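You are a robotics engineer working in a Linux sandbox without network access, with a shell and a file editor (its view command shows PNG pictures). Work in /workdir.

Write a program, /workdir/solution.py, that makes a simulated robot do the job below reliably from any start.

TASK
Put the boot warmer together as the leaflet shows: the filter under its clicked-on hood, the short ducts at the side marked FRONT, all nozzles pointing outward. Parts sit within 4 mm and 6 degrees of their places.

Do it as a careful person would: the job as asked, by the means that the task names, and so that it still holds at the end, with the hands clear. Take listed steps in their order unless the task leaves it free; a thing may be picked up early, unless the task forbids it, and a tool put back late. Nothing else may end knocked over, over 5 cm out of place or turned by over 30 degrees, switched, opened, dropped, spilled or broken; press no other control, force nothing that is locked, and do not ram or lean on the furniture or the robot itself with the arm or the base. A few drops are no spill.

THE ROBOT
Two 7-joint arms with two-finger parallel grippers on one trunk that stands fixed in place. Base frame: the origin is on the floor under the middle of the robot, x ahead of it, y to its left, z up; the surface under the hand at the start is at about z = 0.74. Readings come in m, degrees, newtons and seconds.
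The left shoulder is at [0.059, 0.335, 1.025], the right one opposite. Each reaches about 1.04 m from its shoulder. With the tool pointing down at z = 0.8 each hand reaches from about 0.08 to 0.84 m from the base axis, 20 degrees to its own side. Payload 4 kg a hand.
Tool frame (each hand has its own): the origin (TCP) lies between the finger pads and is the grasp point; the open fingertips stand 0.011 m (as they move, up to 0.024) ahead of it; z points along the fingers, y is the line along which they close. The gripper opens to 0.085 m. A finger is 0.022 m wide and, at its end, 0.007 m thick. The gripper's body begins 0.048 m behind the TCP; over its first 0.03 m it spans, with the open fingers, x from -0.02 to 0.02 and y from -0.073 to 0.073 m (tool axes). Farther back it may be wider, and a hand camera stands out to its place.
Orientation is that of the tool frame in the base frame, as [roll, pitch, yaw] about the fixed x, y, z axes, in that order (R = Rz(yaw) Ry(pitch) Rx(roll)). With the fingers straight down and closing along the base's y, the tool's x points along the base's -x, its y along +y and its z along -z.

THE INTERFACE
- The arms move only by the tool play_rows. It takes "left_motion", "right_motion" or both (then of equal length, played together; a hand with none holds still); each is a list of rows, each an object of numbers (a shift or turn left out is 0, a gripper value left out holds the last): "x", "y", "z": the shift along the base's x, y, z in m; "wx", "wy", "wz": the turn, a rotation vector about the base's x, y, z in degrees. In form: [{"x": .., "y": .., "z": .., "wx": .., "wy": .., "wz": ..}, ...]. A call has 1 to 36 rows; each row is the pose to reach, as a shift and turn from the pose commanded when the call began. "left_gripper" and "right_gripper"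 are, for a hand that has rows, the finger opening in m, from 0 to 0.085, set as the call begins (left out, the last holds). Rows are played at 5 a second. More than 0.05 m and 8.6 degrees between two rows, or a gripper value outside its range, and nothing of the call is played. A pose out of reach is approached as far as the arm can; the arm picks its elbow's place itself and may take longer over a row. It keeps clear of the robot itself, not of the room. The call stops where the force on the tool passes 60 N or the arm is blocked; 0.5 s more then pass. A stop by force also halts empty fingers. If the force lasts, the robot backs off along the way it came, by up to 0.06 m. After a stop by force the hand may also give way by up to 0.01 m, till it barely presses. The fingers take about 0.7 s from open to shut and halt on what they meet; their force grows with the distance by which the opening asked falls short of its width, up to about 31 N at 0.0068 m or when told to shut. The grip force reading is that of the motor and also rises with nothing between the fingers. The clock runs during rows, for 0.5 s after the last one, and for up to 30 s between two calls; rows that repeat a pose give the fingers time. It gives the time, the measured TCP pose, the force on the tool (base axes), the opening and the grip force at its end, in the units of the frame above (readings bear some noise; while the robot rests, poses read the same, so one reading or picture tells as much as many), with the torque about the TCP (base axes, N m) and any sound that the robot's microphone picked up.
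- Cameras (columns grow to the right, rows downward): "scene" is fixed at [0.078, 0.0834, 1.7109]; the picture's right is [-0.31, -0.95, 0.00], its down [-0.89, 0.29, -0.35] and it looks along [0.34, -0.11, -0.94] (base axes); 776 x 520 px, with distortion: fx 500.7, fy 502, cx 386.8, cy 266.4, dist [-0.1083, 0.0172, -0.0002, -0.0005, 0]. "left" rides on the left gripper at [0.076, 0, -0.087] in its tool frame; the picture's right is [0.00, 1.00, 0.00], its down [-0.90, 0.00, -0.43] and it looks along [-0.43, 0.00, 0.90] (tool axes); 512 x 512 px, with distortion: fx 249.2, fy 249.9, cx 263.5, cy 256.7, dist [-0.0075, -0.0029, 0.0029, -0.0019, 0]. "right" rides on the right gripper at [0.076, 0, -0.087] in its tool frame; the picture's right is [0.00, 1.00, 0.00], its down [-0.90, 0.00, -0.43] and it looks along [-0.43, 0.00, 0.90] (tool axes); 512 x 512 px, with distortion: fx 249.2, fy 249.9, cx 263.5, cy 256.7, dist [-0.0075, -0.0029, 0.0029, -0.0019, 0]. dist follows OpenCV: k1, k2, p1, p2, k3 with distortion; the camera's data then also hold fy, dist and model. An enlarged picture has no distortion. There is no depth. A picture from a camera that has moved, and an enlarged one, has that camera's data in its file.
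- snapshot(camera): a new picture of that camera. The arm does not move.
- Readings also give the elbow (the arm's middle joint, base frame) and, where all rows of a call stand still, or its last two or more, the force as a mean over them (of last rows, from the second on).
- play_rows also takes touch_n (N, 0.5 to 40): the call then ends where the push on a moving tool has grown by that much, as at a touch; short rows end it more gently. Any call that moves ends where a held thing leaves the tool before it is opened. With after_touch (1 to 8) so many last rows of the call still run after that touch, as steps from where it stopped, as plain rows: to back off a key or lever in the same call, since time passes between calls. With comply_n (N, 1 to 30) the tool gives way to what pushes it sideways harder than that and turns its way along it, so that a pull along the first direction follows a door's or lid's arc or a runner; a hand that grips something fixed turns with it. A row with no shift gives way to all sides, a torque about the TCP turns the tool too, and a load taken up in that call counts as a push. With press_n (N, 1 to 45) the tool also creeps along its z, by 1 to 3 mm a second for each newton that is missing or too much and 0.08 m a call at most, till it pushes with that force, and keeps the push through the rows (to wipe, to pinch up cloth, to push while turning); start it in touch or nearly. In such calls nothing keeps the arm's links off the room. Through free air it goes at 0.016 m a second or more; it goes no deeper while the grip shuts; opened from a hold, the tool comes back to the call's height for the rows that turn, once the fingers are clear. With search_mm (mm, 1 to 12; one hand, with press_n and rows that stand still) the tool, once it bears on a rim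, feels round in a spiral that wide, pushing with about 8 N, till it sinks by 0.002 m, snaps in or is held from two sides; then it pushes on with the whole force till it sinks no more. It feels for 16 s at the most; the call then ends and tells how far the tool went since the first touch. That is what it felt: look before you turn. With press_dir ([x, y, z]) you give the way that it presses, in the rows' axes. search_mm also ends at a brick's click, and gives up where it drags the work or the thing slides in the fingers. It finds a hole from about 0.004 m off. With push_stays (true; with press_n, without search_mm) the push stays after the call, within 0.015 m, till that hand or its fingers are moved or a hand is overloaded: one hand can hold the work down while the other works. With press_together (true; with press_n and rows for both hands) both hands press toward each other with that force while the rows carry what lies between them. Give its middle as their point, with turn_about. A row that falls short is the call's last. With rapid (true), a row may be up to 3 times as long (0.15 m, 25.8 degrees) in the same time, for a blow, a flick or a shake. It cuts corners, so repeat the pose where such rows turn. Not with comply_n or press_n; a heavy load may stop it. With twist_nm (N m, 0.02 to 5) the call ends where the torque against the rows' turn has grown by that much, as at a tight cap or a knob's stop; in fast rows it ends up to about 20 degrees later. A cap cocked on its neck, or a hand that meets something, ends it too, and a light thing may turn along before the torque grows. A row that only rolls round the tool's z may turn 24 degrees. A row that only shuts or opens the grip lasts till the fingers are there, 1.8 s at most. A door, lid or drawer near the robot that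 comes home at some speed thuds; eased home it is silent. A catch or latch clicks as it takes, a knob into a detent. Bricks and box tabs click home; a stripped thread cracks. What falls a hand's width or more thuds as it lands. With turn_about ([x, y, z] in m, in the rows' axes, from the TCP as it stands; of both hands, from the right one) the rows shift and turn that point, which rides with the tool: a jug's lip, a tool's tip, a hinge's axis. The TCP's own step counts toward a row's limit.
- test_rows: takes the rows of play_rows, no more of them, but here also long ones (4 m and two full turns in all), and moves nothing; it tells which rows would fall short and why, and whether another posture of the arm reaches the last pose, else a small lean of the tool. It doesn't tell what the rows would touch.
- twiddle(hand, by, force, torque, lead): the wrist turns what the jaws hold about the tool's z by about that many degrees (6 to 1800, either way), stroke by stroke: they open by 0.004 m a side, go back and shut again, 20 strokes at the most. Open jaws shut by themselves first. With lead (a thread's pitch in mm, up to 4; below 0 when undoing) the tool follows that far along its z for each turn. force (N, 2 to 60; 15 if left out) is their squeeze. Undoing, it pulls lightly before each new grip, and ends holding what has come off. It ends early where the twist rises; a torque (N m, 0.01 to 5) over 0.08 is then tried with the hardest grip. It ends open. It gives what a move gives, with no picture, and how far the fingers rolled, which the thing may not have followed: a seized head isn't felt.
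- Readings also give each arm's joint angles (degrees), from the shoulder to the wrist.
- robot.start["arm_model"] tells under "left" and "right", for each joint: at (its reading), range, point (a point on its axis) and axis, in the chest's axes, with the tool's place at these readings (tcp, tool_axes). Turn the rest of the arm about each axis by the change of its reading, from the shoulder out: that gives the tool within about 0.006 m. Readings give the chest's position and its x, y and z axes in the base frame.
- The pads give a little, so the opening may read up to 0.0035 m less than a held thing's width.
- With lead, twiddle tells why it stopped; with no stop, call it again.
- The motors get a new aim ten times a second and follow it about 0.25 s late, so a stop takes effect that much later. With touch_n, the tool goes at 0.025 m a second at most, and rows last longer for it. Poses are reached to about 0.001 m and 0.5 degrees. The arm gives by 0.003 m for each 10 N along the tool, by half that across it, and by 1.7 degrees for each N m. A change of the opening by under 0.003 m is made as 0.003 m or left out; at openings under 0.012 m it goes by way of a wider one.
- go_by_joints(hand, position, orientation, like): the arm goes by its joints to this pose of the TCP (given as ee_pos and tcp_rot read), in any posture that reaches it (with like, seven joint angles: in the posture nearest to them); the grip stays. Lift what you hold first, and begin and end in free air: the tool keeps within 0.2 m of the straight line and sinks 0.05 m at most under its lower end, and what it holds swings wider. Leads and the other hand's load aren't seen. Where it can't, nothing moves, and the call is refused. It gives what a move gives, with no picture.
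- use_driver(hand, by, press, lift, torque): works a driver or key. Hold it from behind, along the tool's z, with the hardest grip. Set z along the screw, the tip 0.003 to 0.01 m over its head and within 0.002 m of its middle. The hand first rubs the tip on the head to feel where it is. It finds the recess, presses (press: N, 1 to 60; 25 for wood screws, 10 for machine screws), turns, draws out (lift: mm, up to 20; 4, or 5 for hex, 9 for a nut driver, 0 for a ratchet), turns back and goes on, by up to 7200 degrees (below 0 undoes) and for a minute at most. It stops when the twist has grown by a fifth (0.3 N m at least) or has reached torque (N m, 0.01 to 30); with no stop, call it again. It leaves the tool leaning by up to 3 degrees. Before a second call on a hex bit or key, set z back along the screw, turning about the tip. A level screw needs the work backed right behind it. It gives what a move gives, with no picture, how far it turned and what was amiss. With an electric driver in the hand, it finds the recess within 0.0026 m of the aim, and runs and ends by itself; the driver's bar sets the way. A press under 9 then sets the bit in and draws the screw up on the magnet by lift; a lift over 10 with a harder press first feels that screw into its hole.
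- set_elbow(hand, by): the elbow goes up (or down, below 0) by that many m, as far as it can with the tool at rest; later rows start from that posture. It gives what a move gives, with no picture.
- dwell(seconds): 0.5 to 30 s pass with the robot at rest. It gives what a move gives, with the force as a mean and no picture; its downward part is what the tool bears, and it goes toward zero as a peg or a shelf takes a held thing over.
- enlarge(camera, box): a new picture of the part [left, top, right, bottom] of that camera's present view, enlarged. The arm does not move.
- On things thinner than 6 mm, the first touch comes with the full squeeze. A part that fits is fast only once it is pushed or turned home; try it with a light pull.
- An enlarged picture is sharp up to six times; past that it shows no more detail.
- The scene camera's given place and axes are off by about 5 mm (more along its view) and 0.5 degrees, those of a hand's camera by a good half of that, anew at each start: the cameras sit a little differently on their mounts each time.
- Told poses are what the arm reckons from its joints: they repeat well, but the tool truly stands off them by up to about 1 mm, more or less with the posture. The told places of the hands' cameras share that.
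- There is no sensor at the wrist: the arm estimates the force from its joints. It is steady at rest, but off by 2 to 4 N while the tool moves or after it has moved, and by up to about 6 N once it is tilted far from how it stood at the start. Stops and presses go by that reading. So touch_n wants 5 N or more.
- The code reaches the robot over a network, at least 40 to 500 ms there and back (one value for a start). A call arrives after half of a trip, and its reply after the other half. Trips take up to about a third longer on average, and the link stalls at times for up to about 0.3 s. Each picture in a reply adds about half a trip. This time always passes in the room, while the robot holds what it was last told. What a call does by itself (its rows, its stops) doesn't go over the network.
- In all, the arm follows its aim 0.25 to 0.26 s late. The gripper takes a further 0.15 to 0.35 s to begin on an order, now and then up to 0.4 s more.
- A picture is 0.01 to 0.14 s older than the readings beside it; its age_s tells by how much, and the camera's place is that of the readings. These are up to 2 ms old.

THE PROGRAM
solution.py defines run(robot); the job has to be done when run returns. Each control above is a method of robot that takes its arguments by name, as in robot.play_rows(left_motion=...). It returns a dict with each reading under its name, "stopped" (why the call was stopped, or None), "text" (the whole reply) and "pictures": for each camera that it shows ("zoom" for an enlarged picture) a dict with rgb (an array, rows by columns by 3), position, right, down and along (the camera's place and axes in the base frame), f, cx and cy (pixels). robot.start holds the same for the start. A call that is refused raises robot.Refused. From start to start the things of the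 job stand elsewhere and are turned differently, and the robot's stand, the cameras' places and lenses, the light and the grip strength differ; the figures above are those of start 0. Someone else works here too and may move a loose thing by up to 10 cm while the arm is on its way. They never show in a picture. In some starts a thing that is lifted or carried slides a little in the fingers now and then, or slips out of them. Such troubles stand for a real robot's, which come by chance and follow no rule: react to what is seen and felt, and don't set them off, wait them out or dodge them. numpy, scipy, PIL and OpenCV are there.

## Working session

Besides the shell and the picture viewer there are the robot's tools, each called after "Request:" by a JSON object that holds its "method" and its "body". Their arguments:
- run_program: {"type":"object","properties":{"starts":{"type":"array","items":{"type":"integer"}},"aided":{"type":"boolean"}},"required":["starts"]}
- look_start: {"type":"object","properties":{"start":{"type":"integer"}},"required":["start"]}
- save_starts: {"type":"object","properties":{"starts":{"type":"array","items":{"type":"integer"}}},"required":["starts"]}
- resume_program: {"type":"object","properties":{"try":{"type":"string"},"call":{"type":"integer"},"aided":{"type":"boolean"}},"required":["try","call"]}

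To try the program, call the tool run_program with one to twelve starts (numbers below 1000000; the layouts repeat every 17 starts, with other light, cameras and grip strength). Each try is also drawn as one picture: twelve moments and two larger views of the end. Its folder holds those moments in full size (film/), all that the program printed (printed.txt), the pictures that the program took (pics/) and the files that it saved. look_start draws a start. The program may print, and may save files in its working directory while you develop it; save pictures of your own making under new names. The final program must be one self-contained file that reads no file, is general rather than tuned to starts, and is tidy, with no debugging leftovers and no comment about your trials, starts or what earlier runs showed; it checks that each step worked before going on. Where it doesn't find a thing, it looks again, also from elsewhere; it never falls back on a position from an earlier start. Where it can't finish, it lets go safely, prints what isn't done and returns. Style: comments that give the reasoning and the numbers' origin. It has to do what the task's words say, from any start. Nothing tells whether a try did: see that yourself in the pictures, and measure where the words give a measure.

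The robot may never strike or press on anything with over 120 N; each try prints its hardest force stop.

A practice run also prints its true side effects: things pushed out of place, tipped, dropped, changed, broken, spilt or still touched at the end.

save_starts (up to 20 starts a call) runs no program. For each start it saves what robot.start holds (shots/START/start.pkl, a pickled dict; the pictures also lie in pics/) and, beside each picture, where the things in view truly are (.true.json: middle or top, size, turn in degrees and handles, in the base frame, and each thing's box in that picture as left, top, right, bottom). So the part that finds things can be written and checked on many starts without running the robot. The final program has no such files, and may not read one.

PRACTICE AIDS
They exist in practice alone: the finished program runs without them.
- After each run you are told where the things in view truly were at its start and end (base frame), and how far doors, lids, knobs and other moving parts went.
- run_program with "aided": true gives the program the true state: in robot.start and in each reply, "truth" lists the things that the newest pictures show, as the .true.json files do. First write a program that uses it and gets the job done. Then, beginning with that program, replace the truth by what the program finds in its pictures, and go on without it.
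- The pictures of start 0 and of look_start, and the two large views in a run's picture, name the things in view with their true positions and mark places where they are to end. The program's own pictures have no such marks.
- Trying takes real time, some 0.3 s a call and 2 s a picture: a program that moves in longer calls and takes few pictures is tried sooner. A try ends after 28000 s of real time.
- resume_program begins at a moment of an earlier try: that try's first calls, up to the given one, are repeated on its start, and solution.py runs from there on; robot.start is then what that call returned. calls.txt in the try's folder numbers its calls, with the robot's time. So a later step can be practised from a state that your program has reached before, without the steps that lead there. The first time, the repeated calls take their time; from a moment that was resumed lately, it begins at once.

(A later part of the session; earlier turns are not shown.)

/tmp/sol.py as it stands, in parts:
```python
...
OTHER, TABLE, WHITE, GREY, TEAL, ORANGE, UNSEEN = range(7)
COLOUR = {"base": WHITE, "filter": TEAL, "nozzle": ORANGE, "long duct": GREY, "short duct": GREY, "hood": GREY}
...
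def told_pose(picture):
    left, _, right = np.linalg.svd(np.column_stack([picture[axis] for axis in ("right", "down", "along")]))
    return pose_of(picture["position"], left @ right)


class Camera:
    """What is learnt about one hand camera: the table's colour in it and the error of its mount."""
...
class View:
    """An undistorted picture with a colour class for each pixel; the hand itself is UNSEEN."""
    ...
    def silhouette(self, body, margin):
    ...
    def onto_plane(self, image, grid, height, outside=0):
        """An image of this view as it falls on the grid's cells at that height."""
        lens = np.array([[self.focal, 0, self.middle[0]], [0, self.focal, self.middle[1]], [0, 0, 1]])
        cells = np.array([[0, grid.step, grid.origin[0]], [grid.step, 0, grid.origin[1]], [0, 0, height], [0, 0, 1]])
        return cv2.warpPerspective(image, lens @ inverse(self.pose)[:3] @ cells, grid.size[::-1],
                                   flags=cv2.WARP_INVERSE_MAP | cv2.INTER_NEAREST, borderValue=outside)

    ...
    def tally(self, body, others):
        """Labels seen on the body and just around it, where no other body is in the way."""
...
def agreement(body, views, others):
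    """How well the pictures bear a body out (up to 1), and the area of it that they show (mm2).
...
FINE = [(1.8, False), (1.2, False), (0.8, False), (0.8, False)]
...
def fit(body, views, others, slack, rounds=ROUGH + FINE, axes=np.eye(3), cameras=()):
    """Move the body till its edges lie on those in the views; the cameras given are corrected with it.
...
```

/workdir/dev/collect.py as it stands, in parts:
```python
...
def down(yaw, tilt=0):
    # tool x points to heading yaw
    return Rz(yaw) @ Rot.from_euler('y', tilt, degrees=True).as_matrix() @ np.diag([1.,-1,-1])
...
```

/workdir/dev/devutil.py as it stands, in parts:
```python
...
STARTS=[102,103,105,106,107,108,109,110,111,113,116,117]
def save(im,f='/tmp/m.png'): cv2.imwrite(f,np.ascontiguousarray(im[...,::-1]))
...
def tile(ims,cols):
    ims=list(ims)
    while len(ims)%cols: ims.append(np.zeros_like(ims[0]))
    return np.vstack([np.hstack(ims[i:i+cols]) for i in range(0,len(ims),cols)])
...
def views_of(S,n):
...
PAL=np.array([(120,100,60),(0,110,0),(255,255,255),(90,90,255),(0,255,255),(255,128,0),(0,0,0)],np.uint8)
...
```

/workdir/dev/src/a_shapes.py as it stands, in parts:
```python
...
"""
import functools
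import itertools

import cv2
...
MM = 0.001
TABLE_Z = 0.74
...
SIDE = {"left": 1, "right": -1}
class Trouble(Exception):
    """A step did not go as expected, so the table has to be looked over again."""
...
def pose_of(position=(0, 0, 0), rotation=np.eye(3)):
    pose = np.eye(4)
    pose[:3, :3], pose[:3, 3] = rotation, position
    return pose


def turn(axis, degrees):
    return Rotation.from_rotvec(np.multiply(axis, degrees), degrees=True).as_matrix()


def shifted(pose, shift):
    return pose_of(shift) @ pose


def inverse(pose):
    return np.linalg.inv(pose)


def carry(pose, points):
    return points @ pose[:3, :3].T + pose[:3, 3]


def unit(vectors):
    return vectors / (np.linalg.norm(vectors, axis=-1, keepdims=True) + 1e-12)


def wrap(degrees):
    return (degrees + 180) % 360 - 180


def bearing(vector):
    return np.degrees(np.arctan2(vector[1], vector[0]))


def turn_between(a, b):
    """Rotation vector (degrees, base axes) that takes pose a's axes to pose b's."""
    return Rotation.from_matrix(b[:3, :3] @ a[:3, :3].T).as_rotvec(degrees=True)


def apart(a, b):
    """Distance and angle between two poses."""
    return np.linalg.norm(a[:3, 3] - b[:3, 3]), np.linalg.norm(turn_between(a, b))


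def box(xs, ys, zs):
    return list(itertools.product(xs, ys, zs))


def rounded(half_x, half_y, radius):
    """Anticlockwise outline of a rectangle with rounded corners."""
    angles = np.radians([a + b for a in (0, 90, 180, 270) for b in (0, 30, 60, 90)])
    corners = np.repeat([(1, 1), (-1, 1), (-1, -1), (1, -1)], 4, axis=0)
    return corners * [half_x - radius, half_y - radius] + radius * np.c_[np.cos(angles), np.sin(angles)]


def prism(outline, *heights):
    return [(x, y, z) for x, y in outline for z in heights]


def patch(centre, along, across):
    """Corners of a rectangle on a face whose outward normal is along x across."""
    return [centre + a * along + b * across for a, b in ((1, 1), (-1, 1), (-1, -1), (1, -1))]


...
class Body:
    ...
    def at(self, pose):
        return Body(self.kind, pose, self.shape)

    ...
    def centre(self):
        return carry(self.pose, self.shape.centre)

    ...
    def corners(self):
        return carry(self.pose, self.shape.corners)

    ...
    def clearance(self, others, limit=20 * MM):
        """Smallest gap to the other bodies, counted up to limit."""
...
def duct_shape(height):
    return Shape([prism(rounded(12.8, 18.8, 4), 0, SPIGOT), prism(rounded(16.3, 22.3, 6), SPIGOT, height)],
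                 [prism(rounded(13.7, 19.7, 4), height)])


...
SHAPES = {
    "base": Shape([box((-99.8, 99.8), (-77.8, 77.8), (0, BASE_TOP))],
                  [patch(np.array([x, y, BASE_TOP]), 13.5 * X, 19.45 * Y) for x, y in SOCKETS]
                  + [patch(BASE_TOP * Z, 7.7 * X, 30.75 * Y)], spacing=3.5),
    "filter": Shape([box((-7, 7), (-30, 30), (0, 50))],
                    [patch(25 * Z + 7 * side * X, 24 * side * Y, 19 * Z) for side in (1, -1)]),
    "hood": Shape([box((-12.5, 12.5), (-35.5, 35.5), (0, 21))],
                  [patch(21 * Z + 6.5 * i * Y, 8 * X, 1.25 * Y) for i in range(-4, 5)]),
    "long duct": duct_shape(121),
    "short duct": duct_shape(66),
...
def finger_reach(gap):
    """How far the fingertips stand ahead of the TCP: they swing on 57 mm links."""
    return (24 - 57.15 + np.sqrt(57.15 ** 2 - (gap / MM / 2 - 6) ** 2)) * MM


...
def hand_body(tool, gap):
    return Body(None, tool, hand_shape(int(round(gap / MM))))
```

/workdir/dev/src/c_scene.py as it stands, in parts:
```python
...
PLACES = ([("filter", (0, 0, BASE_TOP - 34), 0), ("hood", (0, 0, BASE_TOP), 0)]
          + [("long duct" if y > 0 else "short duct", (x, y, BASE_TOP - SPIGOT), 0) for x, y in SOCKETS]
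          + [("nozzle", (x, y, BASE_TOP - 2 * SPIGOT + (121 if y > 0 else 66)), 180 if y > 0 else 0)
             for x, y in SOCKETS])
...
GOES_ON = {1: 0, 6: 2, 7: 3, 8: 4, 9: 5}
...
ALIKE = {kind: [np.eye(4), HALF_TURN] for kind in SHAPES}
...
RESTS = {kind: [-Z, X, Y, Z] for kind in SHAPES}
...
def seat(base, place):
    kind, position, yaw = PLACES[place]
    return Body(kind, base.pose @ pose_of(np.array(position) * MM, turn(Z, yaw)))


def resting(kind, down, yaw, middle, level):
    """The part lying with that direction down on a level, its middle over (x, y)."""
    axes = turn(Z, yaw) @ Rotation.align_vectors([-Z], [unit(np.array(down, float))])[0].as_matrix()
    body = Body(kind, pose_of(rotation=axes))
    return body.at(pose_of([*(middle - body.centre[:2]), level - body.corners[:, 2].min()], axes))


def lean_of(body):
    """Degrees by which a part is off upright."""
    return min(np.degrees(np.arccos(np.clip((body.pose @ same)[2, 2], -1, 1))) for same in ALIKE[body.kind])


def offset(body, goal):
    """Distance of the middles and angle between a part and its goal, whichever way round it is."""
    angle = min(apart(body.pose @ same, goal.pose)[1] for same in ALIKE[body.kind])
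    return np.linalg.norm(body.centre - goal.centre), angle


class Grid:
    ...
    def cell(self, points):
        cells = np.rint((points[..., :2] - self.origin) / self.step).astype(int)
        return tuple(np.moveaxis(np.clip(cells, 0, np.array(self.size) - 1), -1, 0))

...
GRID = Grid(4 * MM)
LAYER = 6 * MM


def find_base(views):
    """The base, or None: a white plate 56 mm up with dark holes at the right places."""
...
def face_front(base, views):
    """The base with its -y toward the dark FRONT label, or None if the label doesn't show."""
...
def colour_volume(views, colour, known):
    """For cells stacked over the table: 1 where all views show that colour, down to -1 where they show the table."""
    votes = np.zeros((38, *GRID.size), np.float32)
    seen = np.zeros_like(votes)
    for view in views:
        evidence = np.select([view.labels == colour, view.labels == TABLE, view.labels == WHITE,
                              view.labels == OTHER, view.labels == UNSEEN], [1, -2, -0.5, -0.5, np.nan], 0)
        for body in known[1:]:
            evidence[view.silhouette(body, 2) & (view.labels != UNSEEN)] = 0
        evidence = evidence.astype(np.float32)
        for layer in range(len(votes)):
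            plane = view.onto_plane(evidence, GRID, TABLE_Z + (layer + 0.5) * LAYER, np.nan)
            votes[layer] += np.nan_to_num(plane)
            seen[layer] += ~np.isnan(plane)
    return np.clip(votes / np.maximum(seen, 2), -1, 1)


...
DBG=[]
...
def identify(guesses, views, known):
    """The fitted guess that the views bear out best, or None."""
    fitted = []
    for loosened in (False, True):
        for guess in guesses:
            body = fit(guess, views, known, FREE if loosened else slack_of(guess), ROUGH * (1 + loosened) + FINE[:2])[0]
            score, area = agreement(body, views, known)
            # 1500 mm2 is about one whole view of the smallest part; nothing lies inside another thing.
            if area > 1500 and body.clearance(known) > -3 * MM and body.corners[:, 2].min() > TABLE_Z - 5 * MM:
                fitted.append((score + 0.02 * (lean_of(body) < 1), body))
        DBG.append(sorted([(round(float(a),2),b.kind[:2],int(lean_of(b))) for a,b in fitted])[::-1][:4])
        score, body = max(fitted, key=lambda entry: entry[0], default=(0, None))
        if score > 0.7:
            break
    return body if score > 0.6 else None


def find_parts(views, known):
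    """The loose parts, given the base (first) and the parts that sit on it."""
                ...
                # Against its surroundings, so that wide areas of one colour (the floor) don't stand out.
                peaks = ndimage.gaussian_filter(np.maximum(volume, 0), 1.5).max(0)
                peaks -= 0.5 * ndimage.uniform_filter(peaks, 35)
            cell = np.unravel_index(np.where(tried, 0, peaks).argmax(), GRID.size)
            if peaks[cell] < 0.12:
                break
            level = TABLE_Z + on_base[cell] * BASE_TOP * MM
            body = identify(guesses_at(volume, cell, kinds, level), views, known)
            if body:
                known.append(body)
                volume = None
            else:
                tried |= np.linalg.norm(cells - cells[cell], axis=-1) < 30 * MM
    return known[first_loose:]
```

```bash
cd /workdir/dev && python3 - <<'E'
s=open('src/a_shapes.py').read()
s=s.replace("""                 [prism(rounded(13.7, 19.7, 4), height)])""","""                 [prism(rounded(13.7, 19.7, 4), height), prism(rounded(10.2, 16.2, 2)[::-1], 0)])""")
s=s.replace("""for i in range(-4, 5)]),""","""for i in range(-4, 5)]
                  + [patch(0 * Z, 9 * X, -32 * Y)]),""")
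s=s.replace("import functools\nimport itertools\n","import collections\nimport functools\nimport heapq\nimport itertools\n")
open('src/a_shapes.py','w').write(s)
s=open('src/c_scene.py').read()
s=s.replace("DBG=[]\n","").replace("        DBG.append(sorted([(round(float(a),2),b.kind[:2],int(lean_of(b))) for a,b in fitted])[::-1][:4])\n","")
s=s.replace("""            if body:
                known.append(body)
                volume = None
            else:
                tried |= np.linalg.norm(cells - cells[cell], axis=-1) < 30 * MM
""","""            if body:
                known.append(body)
                volume = None
            else:
                tried |= np.linalg.norm(cells - cells[cell], axis=-1) < 35 * MM
""")
s+='''

def find_seated(views, base, expected):
    """The parts that sit in their places, by place; those expected count as hiding others at first."""
    seated = {place: seat(base, place) for place in expected}
    for _ in range(2):
        found = {}
        for place in range(len(PLACES)):
            others = [base] + [body for other, body in seated.items() if other != place and (place, other) != (1, 0)]
            body = seated_fit(seat(base, place), views, others)
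            if body:
                found[place] = body
        # What a part sits on may be hidden under it.
        seated = {GOES_ON[place]: seat(base, GOES_ON[place]) for place in found if place in GOES_ON} | found
    return seated


def seated_fit(goal, views, others):
    """The part as it sits at its goal, or None if the views don't show it within 3 mm and 4 degrees."""
    body = fit(goal, views, others, (2, 2, 2, 2, 2, 3), [(3, False)] + FINE)[0]
    score, area = agreement(body, views, others)
    distance, angle = offset(body, goal)
    if score > 0.55 and area > 400 and distance < 3 * MM and angle < 4:
        return fit(goal, views, others, (1, 1, 0.05, 0.05, 0.05, 1.5), FINE)[0]
    return None


class Scene:
    """What stands where: the base, the seated parts by place, the loose ones, and room that is not known to be free."""

    def __init__(self, views, base, expected):
        self.base = base
        self.seated = find_seated(views, base, expected)
        self.loose = find_parts(views, [base, *self.seated.values()])
        # A cell is free if any view sees the table or a known thing through it.
        self.unknown = np.ones((LAYERS, *GRID.size), bool)
        for view in views:
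            clear = view.labels == TABLE
            for body in self.bodies():
                clear |= view.silhouette(body, 2) & (view.labels != UNSEEN)
            clear = cv2.morphologyEx(clear.astype(np.uint8), cv2.MORPH_OPEN, np.ones((3, 3)))
            for layer in range(LAYERS):
                self.unknown[layer] &= view.onto_plane(clear, GRID, TABLE_Z + (layer + 0.5) * LAYER) == 0

    def bodies(self, but=None):
        return [body for body in (self.base, *self.seated.values(), *self.loose) if body is not but]

    def in_unknown(self, points):
        layers = np.maximum((points[..., 2] - TABLE_Z) // LAYER, 0).astype(int)
        return self.unknown[(np.minimum(layers, LAYERS - 1), *GRID.cell(points))] & (layers < LAYERS)

    def move_base(self, base):
        shift = base.pose @ inverse(self.base.pose)
        self.base = base
        self.seated = {place: body.at(shift @ body.pose) for place, body in self.seated.items()}

    def free_spots(self):
        """Up to six middles of bare table, well within reach and as far as may be from everything."""
        cells = np.stack(np.indices(GRID.size), -1) * GRID.step + GRID.origin
        bare = ndimage.binary_closing(~self.unknown[0], iterations=2)
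        for body in self.bodies():
            outline = cv2.convexHull(np.column_stack(GRID.cell(body.corners)[::-1]).astype(np.int32))
            bare &= cv2.fillConvexPoly(np.zeros(GRID.size, np.uint8), outline, 1) == 0
        room = ndimage.distance_transform_edt(bare) * GRID.step
        merit = np.minimum(room, 0.09) - 0.15 * np.linalg.norm(cells - [0.42, self.base.centre[1]], axis=-1)
        merit[room < 0.04] = -np.inf
        spots = []
        while len(spots) < 6 and np.isfinite(merit.max()):
            spots.append(cells[np.unravel_index(merit.argmax(), GRID.size)])
            merit[np.linalg.norm(cells - spots[-1], axis=-1) < 0.06] = -np.inf
        return spots

    def gone_from(self, view, held):
        """The known things whose colour is missing where the view should show it."""
        gone = []
        for body in self.bodies():
            on = view.tally(body, self.bodies(but=body) + held)[0]
            if on.sum() > 800 and on[COLOUR[body.kind]] + on[GREY] * (COLOUR[body.kind] != GREY) < 0.6 * on.sum():
                gone.append(body.kind)
        return gone

    def stray_area(self, view, held):
        """Area (mm2) of the largest patch of a part's colour where the view should show bare table."""
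        stray = np.isin(view.labels, (GREY, TEAL, ORANGE))
        for body in self.bodies() + held:
            stray &= ~view.silhouette(body, 5)
        stray = cv2.morphologyEx(stray.astype(np.uint8), cv2.MORPH_OPEN, np.ones((7, 7)))
        rows, columns = np.nonzero(stray)
        rays = np.c_[(np.c_[columns, rows] - view.middle) / view.focal, np.ones(len(rows))] @ view.pose[:3, :3].T
        eye, fall = view.pose[:3, 3], np.minimum(rays[:, 2], -0.01)
        for height in TABLE_Z + LAYER * np.arange(0.5, LAYERS, 2):
            if height < eye[2]:
                hidden = self.in_unknown(eye + rays * ((height - eye[2]) / fall)[:, None])
                stray[rows[hidden], columns[hidden]] = 0
        areas = cv2.connectedComponentsWithStats(stray)[2][1:, cv2.CC_STAT_AREA]
        return areas.max(initial=0) * ((eye[2] - TABLE_Z) / view.focal / MM) ** 2
'''
s=s.replace("LAYER = 6 * MM\n","LAYER, LAYERS = 6 * MM, 40\n").replace("np.zeros((38, *GRID.size)","np.zeros((LAYERS, *GRID.size)")
open('src/c_scene.py','w').write(s)
E
cat > src/d_arm.py <<'E'
# ---------------------------------------------------------------- the arms

# From the arm model: shoulder to elbow, elbow to wrist, and wrist to TCP.
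UPPER_ARM, FOREARM, HAND_LENGTH = 0.4208, 0.3143, 0.3095
# Shoulder-to-wrist distances that the arm follows; stretched straight it would be 0.735.
NEAREST, FARTHEST = 0.28, 0.722


def shoulder(side):
    return np.array([0.059, 0.335 * SIDE[side], 1.025])


def hand_down(position, heading, tilt=0):
    """Fingers down, with the camera on the heading's side and the hand leaning that way by tilt."""
    return pose_of(position, turn(Z, heading) @ turn(Y, tilt) @ turn(X, 180))


def posture(side, tools):
    """With the elbow up: the wrists, their distances from the shoulder, and the wrist's bend and roll."""
    wrists = tools[..., :3, 3] - HAND_LENGTH * tools[..., :3, 2]
    length = np.linalg.norm(wrists - shoulder(side), axis=-1, keepdims=True)
    outward = unit(wrists - shoulder(side))
    along = (UPPER_ARM ** 2 - FOREARM ** 2 + length ** 2) / (2 * length)
    lift = np.sqrt(np.maximum(UPPER_ARM ** 2 - along ** 2, 0))
    forearm = unit(outward * (length - along) - unit(Z - outward * outward[..., 2:]) * lift)
    x, y, z = np.moveaxis(np.einsum("...i,...ij->...j", forearm, tools[..., :3, :3]), -1, 0)
    return wrists, length[..., 0], np.degrees(np.arccos(np.clip(z, -1, 1))), np.degrees(np.arctan2(-y, x))


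def within_reach(side, tool):
    """The pose, shifted level toward or away from the shoulder if the arm could not follow it."""
    line = posture(side, tool)[0] - shoulder(side)
    least, most = np.sqrt(np.maximum(np.square([NEAREST, FARTHEST]) - line[2] ** 2, 0.01))
    radius = np.linalg.norm(line[:2])
    return shifted(tool, [*(line[:2] * (np.clip(radius, least, most) / radius - 1)), 0])


def line_between(start, goal, swing=0.0, step=35 * MM):
    """Poses from start to goal, no more than a row apart, that swing by so many degrees about the vertical."""
    rest = turn_between(start, pose_of(rotation=turn(Z, -swing)) @ goal)
    shift = goal[:3, 3] - start[:3, 3]
    count = int(np.ceil(max(np.linalg.norm(shift) / step, np.hypot(swing, np.linalg.norm(rest)) / 7.5, 1)))
    return [pose_of(start[:3, 3] + shift * s, turn(Z, swing * s) @ turn(rest, s) @ start[:3, :3])
            for s in np.arange(1, count + 1) / count]


class Arm:
    """One arm with its gripper and camera. Both arms share the latest readings."""

    def __init__(self, robot, readings, side):
        self.robot, self.readings, self.side = robot, readings, side
        self.held = None  # the part in the fingers, posed in the tool frame
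        self.heard = []
        picture = self.picture([0, 0, 512, 512])
        self.camera = Camera(picture)
        self.mount = inverse(self.tool) @ told_pose(picture)
        self.focal, self.middle = picture["f"], np.array([picture["cx"], picture["cy"]])

    @property
    def tool(self):
        axes = Rotation.from_euler("xyz", self.readings[self.side + "_tcp_rot"], degrees=True)
        return pose_of(self.readings[self.side + "_ee_pos"], axes.as_matrix())

    @property
    def gap(self):
        return self.readings[self.side + "_finger_gap"]

    def load(self, tool=None):
        """The held part, if any, in a list, as it stands with the tool at that pose."""
        return [self.held.at((self.tool if tool is None else tool) @ self.held.pose)] if self.held else []

    def picture(self, frame):
        return self.robot.enlarge(camera=self.side, box=frame)["pictures"]["zoom"]

    def look(self, *bodies):
        """A view of these bodies, enlarged up to five times; without any, the whole picture."""
        frame = [0, 0, 512, 512]
        if bodies:
            local = carry(inverse(self.tool @ self.mount), np.vstack([body.corners for body in bodies]))
            pixels = np.clip(self.middle + self.focal * local[:, :2] / np.maximum(local[:, 2:], MM), 0, 512)
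            size = int(np.clip(np.ptp(pixels, axis=0).max() + 50, 104, 512))
            corner = np.clip((pixels.min(0) + pixels.max(0) - size) / 2, 0, 512 - size).astype(int)
            frame = [*corner.tolist(), *(corner + size).tolist()]
        return View(self.picture(frame), self.camera, hand_body(self.tool, self.gap))

    def play(self, poses, gap=None, **options):
        """Run through the poses; returns why the arm stopped early, or None."""
        if gap is not None:
            options[self.side + "_gripper"] = float(gap)
        # 20 rows turn by 150 degrees at most, so their rotation vectors are unambiguous.
        for first in range(0, len(poses), 20):
            now = self.tool
            rows = [dict(zip(("x", "y", "z", "wx", "wy", "wz"),
                             map(float, [*(pose[:3, 3] - now[:3, 3]), *turn_between(now, pose)])))
                    for pose in poses[first:first + 20]]
            try:
                reply = self.robot.play_rows(**{self.side + "_motion": rows}, **options)
            except self.robot.Refused as refusal:
                raise Trouble(f"a move was refused: {refusal}") from refusal
            self.readings.update(reply)
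            self.heard.append(str(reply.get("heard")))
            if self.held and self.gap < 6 * MM:
                kind, self.held = self.held.kind, None
                raise Trouble(f"the {kind} slipped out of the fingers")
            if reply["stopped"]:
                return reply["stopped"]
        return None

    def follow(self, poses, gap=None):
        """Move through free air; any stop or falling short is trouble."""
        poses = [within_reach(self.side, pose) for pose in poses]
        stop = self.play(poses, gap)
        distance, angle = apart(self.tool, poses[-1])
        if stop or distance > 12 * MM or angle > 5:
            raise Trouble(f"the {self.side} hand did not get through: {stop or 'out of reach'}")

    def move(self, goal, gap=None):
        """Go straight to a pose and come to rest; the two extra rows let the arm's lag run out."""
        self.follow(line_between(self.tool, goal) + [goal] * 2, gap)

    def settle(self, goal):
        """Go to a pose as exactly as the arm can, correcting by the pose that it reports."""
        for _ in range(3):
            self.move(goal)
            distance, angle = apart(self.tool, goal)
            if distance < 0.5 * MM and angle < 0.4:
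                return
        if distance > 1.5 * MM or angle > 1.5:
            raise Trouble(f"the {self.side} hand cannot take up its pose")

    def feel_down(self, goal):
        """Go slowly to a pose until something is touched; returns how far above it the tool is then."""
        # 8 N is well over the force reading's error, and in rows of 3 mm the arm's lag adds little to it.
        self.play(line_between(self.tool, goal, step=3 * MM), touch_n=8)
        return self.tool[2, 3] - goal[2, 3]

    def press(self, force, **options):
        self.play([self.tool] * 4, press_n=force, press_dir=[0, 0, -1], **options)

    def set_gap(self, gap):
        self.play([self.tool], gap)

    def is_clear(self, tool, obstacles, floor):
        moving = [hand_body(tool, self.gap)] + self.load(tool)
        return all(body.corners[:, 2].min() > floor and body.clearance(obstacles) > 14 * MM for body in moving)

    def travel(self, goal, obstacles, floor):
        """Go up, across above floor and the obstacles, and down to the lowest clear pose over goal."""
        start = self.tool
        while goal[2, 3] < 1.15 and not self.is_clear(within_reach(self.side, goal), obstacles, floor):
            goal = shifted(goal, 10 * MM * Z)
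        # The last joint ends at 175 degrees either way, which decides the way round.
        rolled = self.readings[self.side + "_joint angles"][6] * SIDE[self.side]
        swing = wrap(bearing(goal[:3, 1]) - bearing(start[:3, 1]))

        def worst_roll(poses):
            return abs(np.unwrap([rolled, *posture(self.side, np.array(poses))[3]], period=360)).max()

        for level in np.arange(max(start[2, 3], goal[2, 3]), 1.3, 15 * MM):
            ends = [shifted(pose, (level - pose[2, 3]) * Z) for pose in (start, goal)]
            across = min(([within_reach(self.side, pose) for pose in [ends[0]] + line_between(*ends, swing + extra)]
                          for extra in (0, 360, -360)), key=worst_roll)
            if all(self.is_clear(pose, obstacles, floor) for pose in across):
                break
        if level > start[2, 3] + MM:
            self.follow(line_between(start, ends[0]))
        self.follow(across[1:])
        self.move(goal)
E
cat > src/e_plan.py <<'E'
# ---------------------------------------------------------------- choosing a grip

# Where the pads may go: (closing axis, width across it, heights along the part's z), in mm.
# The filter's and the hood's first heights keep the fingertips 3 mm and more off the base.
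GRIP_SPOTS = {"filter": [(X, 14, (47, 25, 3)), (Y, 60, (40, 25, 10))],
              "hood": [(X, 25, (15, 6)), (Y, 71, (15, 10, 6))],
              "long duct": [(X, 32.6, (107, 68, 30)), (Y, 44.6, (107, 68, 30))],
              "short duct": [(X, 32.6, (52, 41, 30)), (Y, 44.6, (52, 41, 30))],
              "nozzle": [(X, 32.6, (58, 40)), (Y, 45, (24, 19, 14))]}
# What the open fingers leave to spare in all, going onto a part and coming off it.
SPARE_ON, SPARE_OFF = 18 * MM, 12 * MM
Grip = collections.namedtuple("Grip", "pose width cost")
Plan = collections.namedtuple("Plan", "side grip part goal")


def opened(grip, spare):
    return min(grip.width + spare, 0.085)


@functools.cache
def grips_on(kind):
    """Tool poses in the part's frame, from all round each closing axis, that give the pads a fair hold."""
    shape, grips = SHAPES[kind], []
    for axis, width, heights in GRIP_SPOTS[kind]:
        tip = finger_reach(width * MM)
        pads = np.array(box(np.linspace(-10, 10, 6), (0.5 - width / 2, width / 2 - 0.5), np.linspace(-36, -1, 12)))
        for height, angle, depth, flip in itertools.product(heights, range(0, 360, 10), range(0, 21, 5), (0, 180)):
            axes = turn(axis, angle) @ np.column_stack([np.cross(axis, -Z), axis, -Z]) @ turn(Z, flip)
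            pose = pose_of(height * MM * Z + axes[:, 2] * (depth * MM - tip), axes)
            touching = (shape.distance(carry(pose, pads * MM + tip * Z)) < 0).reshape(6, 2, 12).mean((0, 2)).min()
            if touching > 0.16:
                # A nozzle's head hides its spigot from a camera on the mouth's side.
                blind = kind == "nozzle" and axes[1, 0] < 0
                grips.append(Grip(pose, width * MM, 1.5 * (1 - touching) + width / 100 + 0.5 * blind))
    return grips


def strain(side, tools, most_lean):
    """Cost of holding the tool at these poses and 50 mm above them; inf where the arm can't."""
    lean = np.degrees(np.arccos(np.clip(-tools[..., 2, 2], -1, 1)))
    cost = np.where(lean < most_lean, lean / 20, np.inf)
    for rise in (0, 50 * MM):
        wrists, length, bend, roll = posture(side, shifted(tools, rise * Z))
        crossing = -SIDE[side] * wrists[..., 1]
        # Each starts to cost at its first limit and is ruled out at the second, just short of the arm's own.
        for value, easy, limit in ((length, 0.66, FARTHEST - 0.006), (-length, -0.34, -NEAREST - 0.01),
                                   (bend, 100, 113), (-bend, -35, -20), (abs(roll), 120, 160), (crossing, 0, 0.22)):
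            cost = cost + np.where(value < limit, 0.5 * np.maximum(value - easy, 0) / (limit - easy), np.inf)
    return cost


def crowding(scene, part, grip, spare, others):
    """Cost of how near the hand comes to things on its way down to the part; inf if it would touch."""
    tool = part.pose @ grip.pose
    shut = hand_body(tool, grip.width + 2 * MM)
    if shut.corners[:, 2].min() < TABLE_Z + 2.5 * MM or shut.clearance(others) < 2.5 * MM or shut.clearance([part]) < 0:
        return np.inf
    least = 20 * MM
    for rise in (0, 20 * MM, 40 * MM, 70 * MM):
        hand = hand_body(shifted(tool, rise * Z), opened(grip, spare))
        # The base's top is level and exactly known, so the fingers may come nearer to it.
        least = min(least, hand.clearance(others[1:]), hand.clearance(others[:1]) + 2 * MM)
        if least < 4 * MM or hand.clearance([part]) < 2 * MM:
            return np.inf
    unknown = scene.in_unknown(carry(tool, hand.shape.points)).mean()
    return 2 * max(1 - least / (14 * MM), 0) + 15 * unknown


def plans(scene, parts, goals, moving, most_lean=57, grips=None, sides=SIDE):
    """Yield the ways to carry one of the parts to one of the goals with one grip, easiest first.

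    moving is the scene's entry for the part, if the parts given are only imagined or already in the hand.
    """
    queue, count = [], itertools.count()
    goals = [goal.at(goal.pose @ same) for goal in goals for same in ALIKE[goal.kind]]
    goal_poses = np.array([goal.pose for goal in goals]).reshape(-1, 1, 4, 4)
    for number, part in enumerate(parts):
        choices = grips or grips_on(part.kind)
        poses = np.array([grip.pose for grip in choices])
        for side in sides:
            taking = np.array([grip.cost for grip in choices]) + (0 if grips else strain(side, part.pose @ poses, 57))
            usable = np.flatnonzero(np.isfinite(taking))
            tools = goal_poses @ poses[usable]
            # Leaning away from the camera puts it right over the part, where it can't see the underside.
            costs = taking[usable] + strain(side, tools, most_lean) + 3 * np.maximum(tools[..., 2, 0], 0)
            queue += [(costs[g, u], next(count), False, number, usable[u], g, side)
                      for g, u in zip(*np.nonzero(np.isfinite(costs)))]
    heapq.heapify(queue)

    @functools.cache
    def crowd(number, choice, goal):
        part = parts[number]
        grip, others = (grips or grips_on(part.kind))[choice], scene.bodies(but=moving or part)
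        if goal is not None:
            return crowding(scene, goals[goal], grip, SPARE_OFF, others)
        # A part that lies under another one can't be lifted.
        if grips or all(part.at(shifted(part.pose, rise * MM * Z)).clearance(others) > -MM for rise in (15, 40, 70)):
            return 0 if grips else crowding(scene, part, grip, SPARE_ON, others)
        return np.inf

    # The collision tests are slow, so they are made only for what has come to the head of the queue.
    while queue:
        cost, _, tested, number, choice, goal, side = heapq.heappop(queue)
        if tested:
            yield Plan(side, (grips or grips_on(parts[number].kind))[choice], parts[number], goals[goal])
        elif np.isfinite(crowd(number, choice, None)) and np.isfinite(crowd(number, choice, goal)):
            cost += crowd(number, choice, None) + crowd(number, choice, goal)
            heapq.heappush(queue, (cost, next(count), True, number, choice, goal, side))


def table_goals(scene, part, downs):
    """Poses on bare table, resting with one of these directions down."""
    goals = [resting(part.kind, down, yaw, spot, TABLE_Z)
             for spot in scene.free_spots() for down in downs for yaw in range(0, 360, 30)]
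    return [goal for goal in goals if goal.clearance(scene.bodies(but=part)) > 15 * MM
            and not scene.in_unknown(carry(goal.pose, goal.shape.points)).any()]


def detour(scene, part, goal):
    """A plan that sets a part down on the table better placed for its goal, or None."""
    for plan in itertools.islice(plans(scene, [part], table_goals(scene, part, [-Z]), None), 40):
        if goal is None or any(plans(scene, [plan.goal], [goal], part, SEATING_LEAN)):
            return plan
    # What can't be stood up in one go is first turned onto another side, or laid where there is more room.
    if lean_of(part) > 30:
        sides = [down for down in RESTS[part.kind][1:4] if down[2] == 0]
        for plan in itertools.islice(plans(scene, [part], table_goals(scene, part, sides), None), 40):
            if any(plans(scene, [plan.goal], table_goals(scene, part, [-Z]), part)):
                return plan
    return None


# A part is seated with the hand leaning by this much at most; steeper, the camera sees too little of the base.
SEATING_LEAN = 42
E
cat > t7.py <<'E'
from devutil import *
import time
from multiprocessing import Pool
S=load(); cv2.setNumThreads(1)
def desc(p):
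    a=p.part.pose@p.grip.pose; b=p.goal.pose@p.grip.pose; l=lambda t:int(round(np.degrees(np.arcsin(-t[2,0]))))
    return f"{p.part.kind[:2]}:{p.side[0]}w{p.grip.width*1e3:.0f}t{l(a)}/{l(b)}c{p.grip.cost:.1f}"
def one(n):
    W,C,cams,B=views_of(S,n); t0=time.time()
    base=S.find_base(W)
    base,res=S.fit(base,C,[],S.STANDING,[(6,False),(4,False),(2,False)]+S.FINE,cameras=list(cams.values()))
    base=S.face_front(base,W+C)
    sc=S.Scene(W,base,[]); t1=time.time(); s=f'{n} {len(sc.seated)} {len(sc.loose)} spots {len(sc.free_spots())} stray {[int(sc.stray_area(v,[])) for v in W]} {[sc.gone_from(v,[]) for v in W if sc.gone_from(v,[])]}\n   '
    H=(sc.unknown*np.arange(1,41)[:,None,None]).max(0); im=np.dstack([H*6]*3).astype(np.uint8)
    for b in sc.bodies(): im[S.GRID.cell(S.carry(b.pose,b.shape.points))]=PAL[S.COLOUR[b.kind]] if b.kind!='base' else (255,0,0)
    for p in sc.free_spots(): cv2.circle(im,tuple(map(int,S.GRID.cell(p)))[::-1],3,(0,255,0),-1)
    for place in range(10):
        goal=S.seat(base,place); parts=[b for b in sc.loose if b.kind==goal.kind]
        p=next(S.plans(sc,parts,[goal],None,S.SEATING_LEAN),None)
        if p is None:
            p=S.detour(sc,parts[0],goal)
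            if p is None: s+=' NONE'; break
            s+=' ['+desc(p)+']'; sc.loose.remove(p.part); sc.loose.append(p.goal)
            p=next(S.plans(sc,[p.goal],[goal],None,S.SEATING_LEAN),None)
        s+=' '+desc(p); sc.loose.remove(p.part); sc.seated[place]=goal
    return s+f' t {t1-t0:.0f} {time.time()-t1:.0f}',im[::-1,::-1]
ims=[]
with Pool(2) as p:
    for s,im in p.imap(one,[int(a) for a in sys.argv[1:]] or STARTS): print(s); ims.append(im)
save(cv2.resize(tile(ims,4),None,fx=1.4,fy=1.4))
E
OMP_NUM_THREADS=1 timeout 570 python3 t7.py
```

```text
102 0 10 spots 6 stray [0, 17, 21, 0, 43, 27] []
    fi:lw14t0/0c1.3 ho:lw25t0/0c1.2 lo:rw33t0/0c0.5 lo:lw45t0/0c0.6 sh:lw33t0/0c0.5 sh:lw33t10/10c0.4 no:rw33t0/0c0.4 no:lw33t0/0c1.1 no:lw33t0/0c1.1 no:lw33t0/0c0.9 t 7 6
103 0 10 spots 6 stray [0, 73, 1209, 0, 91, 9] []
    fi:lw14t0/0c1.3 ho:lw25t0/0c1.2 lo:lw45t0/0c0.6 lo:rw33t0/0c0.5 sh:rw33t0/0c0.5 sh:lw33t0/0c1.2 no:rw33t0/0c0.4 no:rw33t0/0c0.4 no:lw33t0/0c1.1 no:lw33t0/0c1.1 t 8 11
105 0 10 spots 6 stray [0, 184, 9, 0, 17, 3] []
    fi:lw14t0/0c1.3 ho:lw25t0/0c1.2 lo:rw33t0/0c0.5 lo:lw45t0/0c0.6 sh:lw33t0/0c0.5 sh:rw33t0/0c0.6 no:rw33t0/0c0.4 no:lw33t0/0c0.9 no:rw33t0/0c0.9 no:lw33t0/0c0.9 t 10 7
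106 0 10 spots 6 stray [0, 2, 0, 0, 0, 0] []
    fi:rw60t0/0c1.9 ho:rw25t0/0c1.2 lo:lw33t0/0c0.5 lo:rw33t0/0c0.5 sh:rw33t1/0c0.8 sh:rw33t0/0c0.5 no:rw33t10/10c0.4 no:rw33t0/0c0.4 no:rw33t0/0c1.2 no:rw33t0/0c0.9 t 9 8
107 0 10 spots 6 stray [3, 0, 3, 0, 2, 3] []
    fi:lw14t0/0c1.3 ho:lw71t0/0c1.7 lo:lw45t-10/-10c0.8 lo:lw33t30/30c0.6 sh:lw33t0/0c0.5 [sh:rw33t40/40c0.5] sh:lw33t0/0c0.5 no:lw33t30/30c0.4 no:lw33t0/0c0.4 no:rw33t-10/-10c0.6 no:rw33t-10/-10c0.6 t 11 9
108 0 10 spots 6 stray [0, 76, 30, 0, 5, 0] []
    fi:rw14t0/0c1.3 ho:lw25t30/30c1.5 lo:rw33t0/0c0.5 lo:rw45t0/0c0.6 sh:rw33t0/0c0.6 sh:lw33t0/0c0.6 no:rw33t0/0c0.9 no:rw33t0/0c0.4 no:rw33t0/0c1.1 no:lw33t0/0c0.9 t 11 6
109 0 10 spots 6 stray [0, 23, 0, 0, 5, 6] []
    fi:lw14t0/0c1.3 ho:lw25t0/0c1.5 lo:lw45t0/0c0.6 lo:lw45t0/0c0.6 sh:rw33t0/0c0.6 sh:lw33t0/0c0.5 no:lw33t0/0c0.9 no:lw33t0/0c0.9 no:lw33t0/0c0.9 no:lw33t0/0c0.9 t 8 5
110 0 10 spots 6 stray [3, 92, 12, 0, 5, 0] []
    fi:rw14t0/0c1.3 ho:lw25t-20/-20c1.5 lo:rw33t0/0c0.5 lo:rw45t0/0c0.6 sh:rw33t0/0c0.6 sh:lw33t0/0c0.6 no:rw33t0/0c0.4 no:rw33t0/0c0.4 no:rw33t0/0c1.1 no:lw33t0/0c0.9 t 8 11
111 0 10 spots 6 stray [0, 2, 0, 0, 5, 0] []
    fi:lw14t0/0c1.3 ho:lw25t0/0c1.2 lo:lw33t10/10c0.5 lo:lw33t-20/-20c0.5 sh:lw33t0/0c0.5 sh:rw45t-40/-40c1.2 no:lw33t20/20c0.4 no:lw33t0/0c0.4 no:rw33t0/0c0.9 no:rw33t-10/-10c0.6 t 8 3
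113 0 10 spots 6 stray [2, 75, 3, 0, 2, 9] []
    fi:lw14t0/0c1.3 ho:rw71t0/0c1.6 lo:lw33t10/10c0.5 lo:rw33t-20/-20c1.2 sh:lw33t0/0c0.5 sh:rw45t-40/-40c1.2 no:lw33t20/20c0.4 no:lw33t0/0c0.4 no:rw33t0/0c0.9 no:rw33t-10/-10c0.6 t 8 5multiprocessing.pool.RemoteTraceback: 
"""
Traceback (most recent call last):
  File "/workdir/dev/t7.py", line 21, in one
    p=S.detour(sc,parts[0],goal)
                  ~~~~~^^^
IndexError: list index out of range
"""

The above exception was the direct cause of the following exception:

Traceback (most recent call last):
  File "/workdir/dev/t7.py", line 29, in <module>
    for s,im in p.imap(one,[int(a) for a in sys.argv[1:]] or STARTS): print(s); ims.append(im)
                ~~~~~~^^^^^^^^^^^^^^^^^^^^^^^^^^^^^^^^^^^^^^^^^^^^^^
IndexError: list index out of range
```

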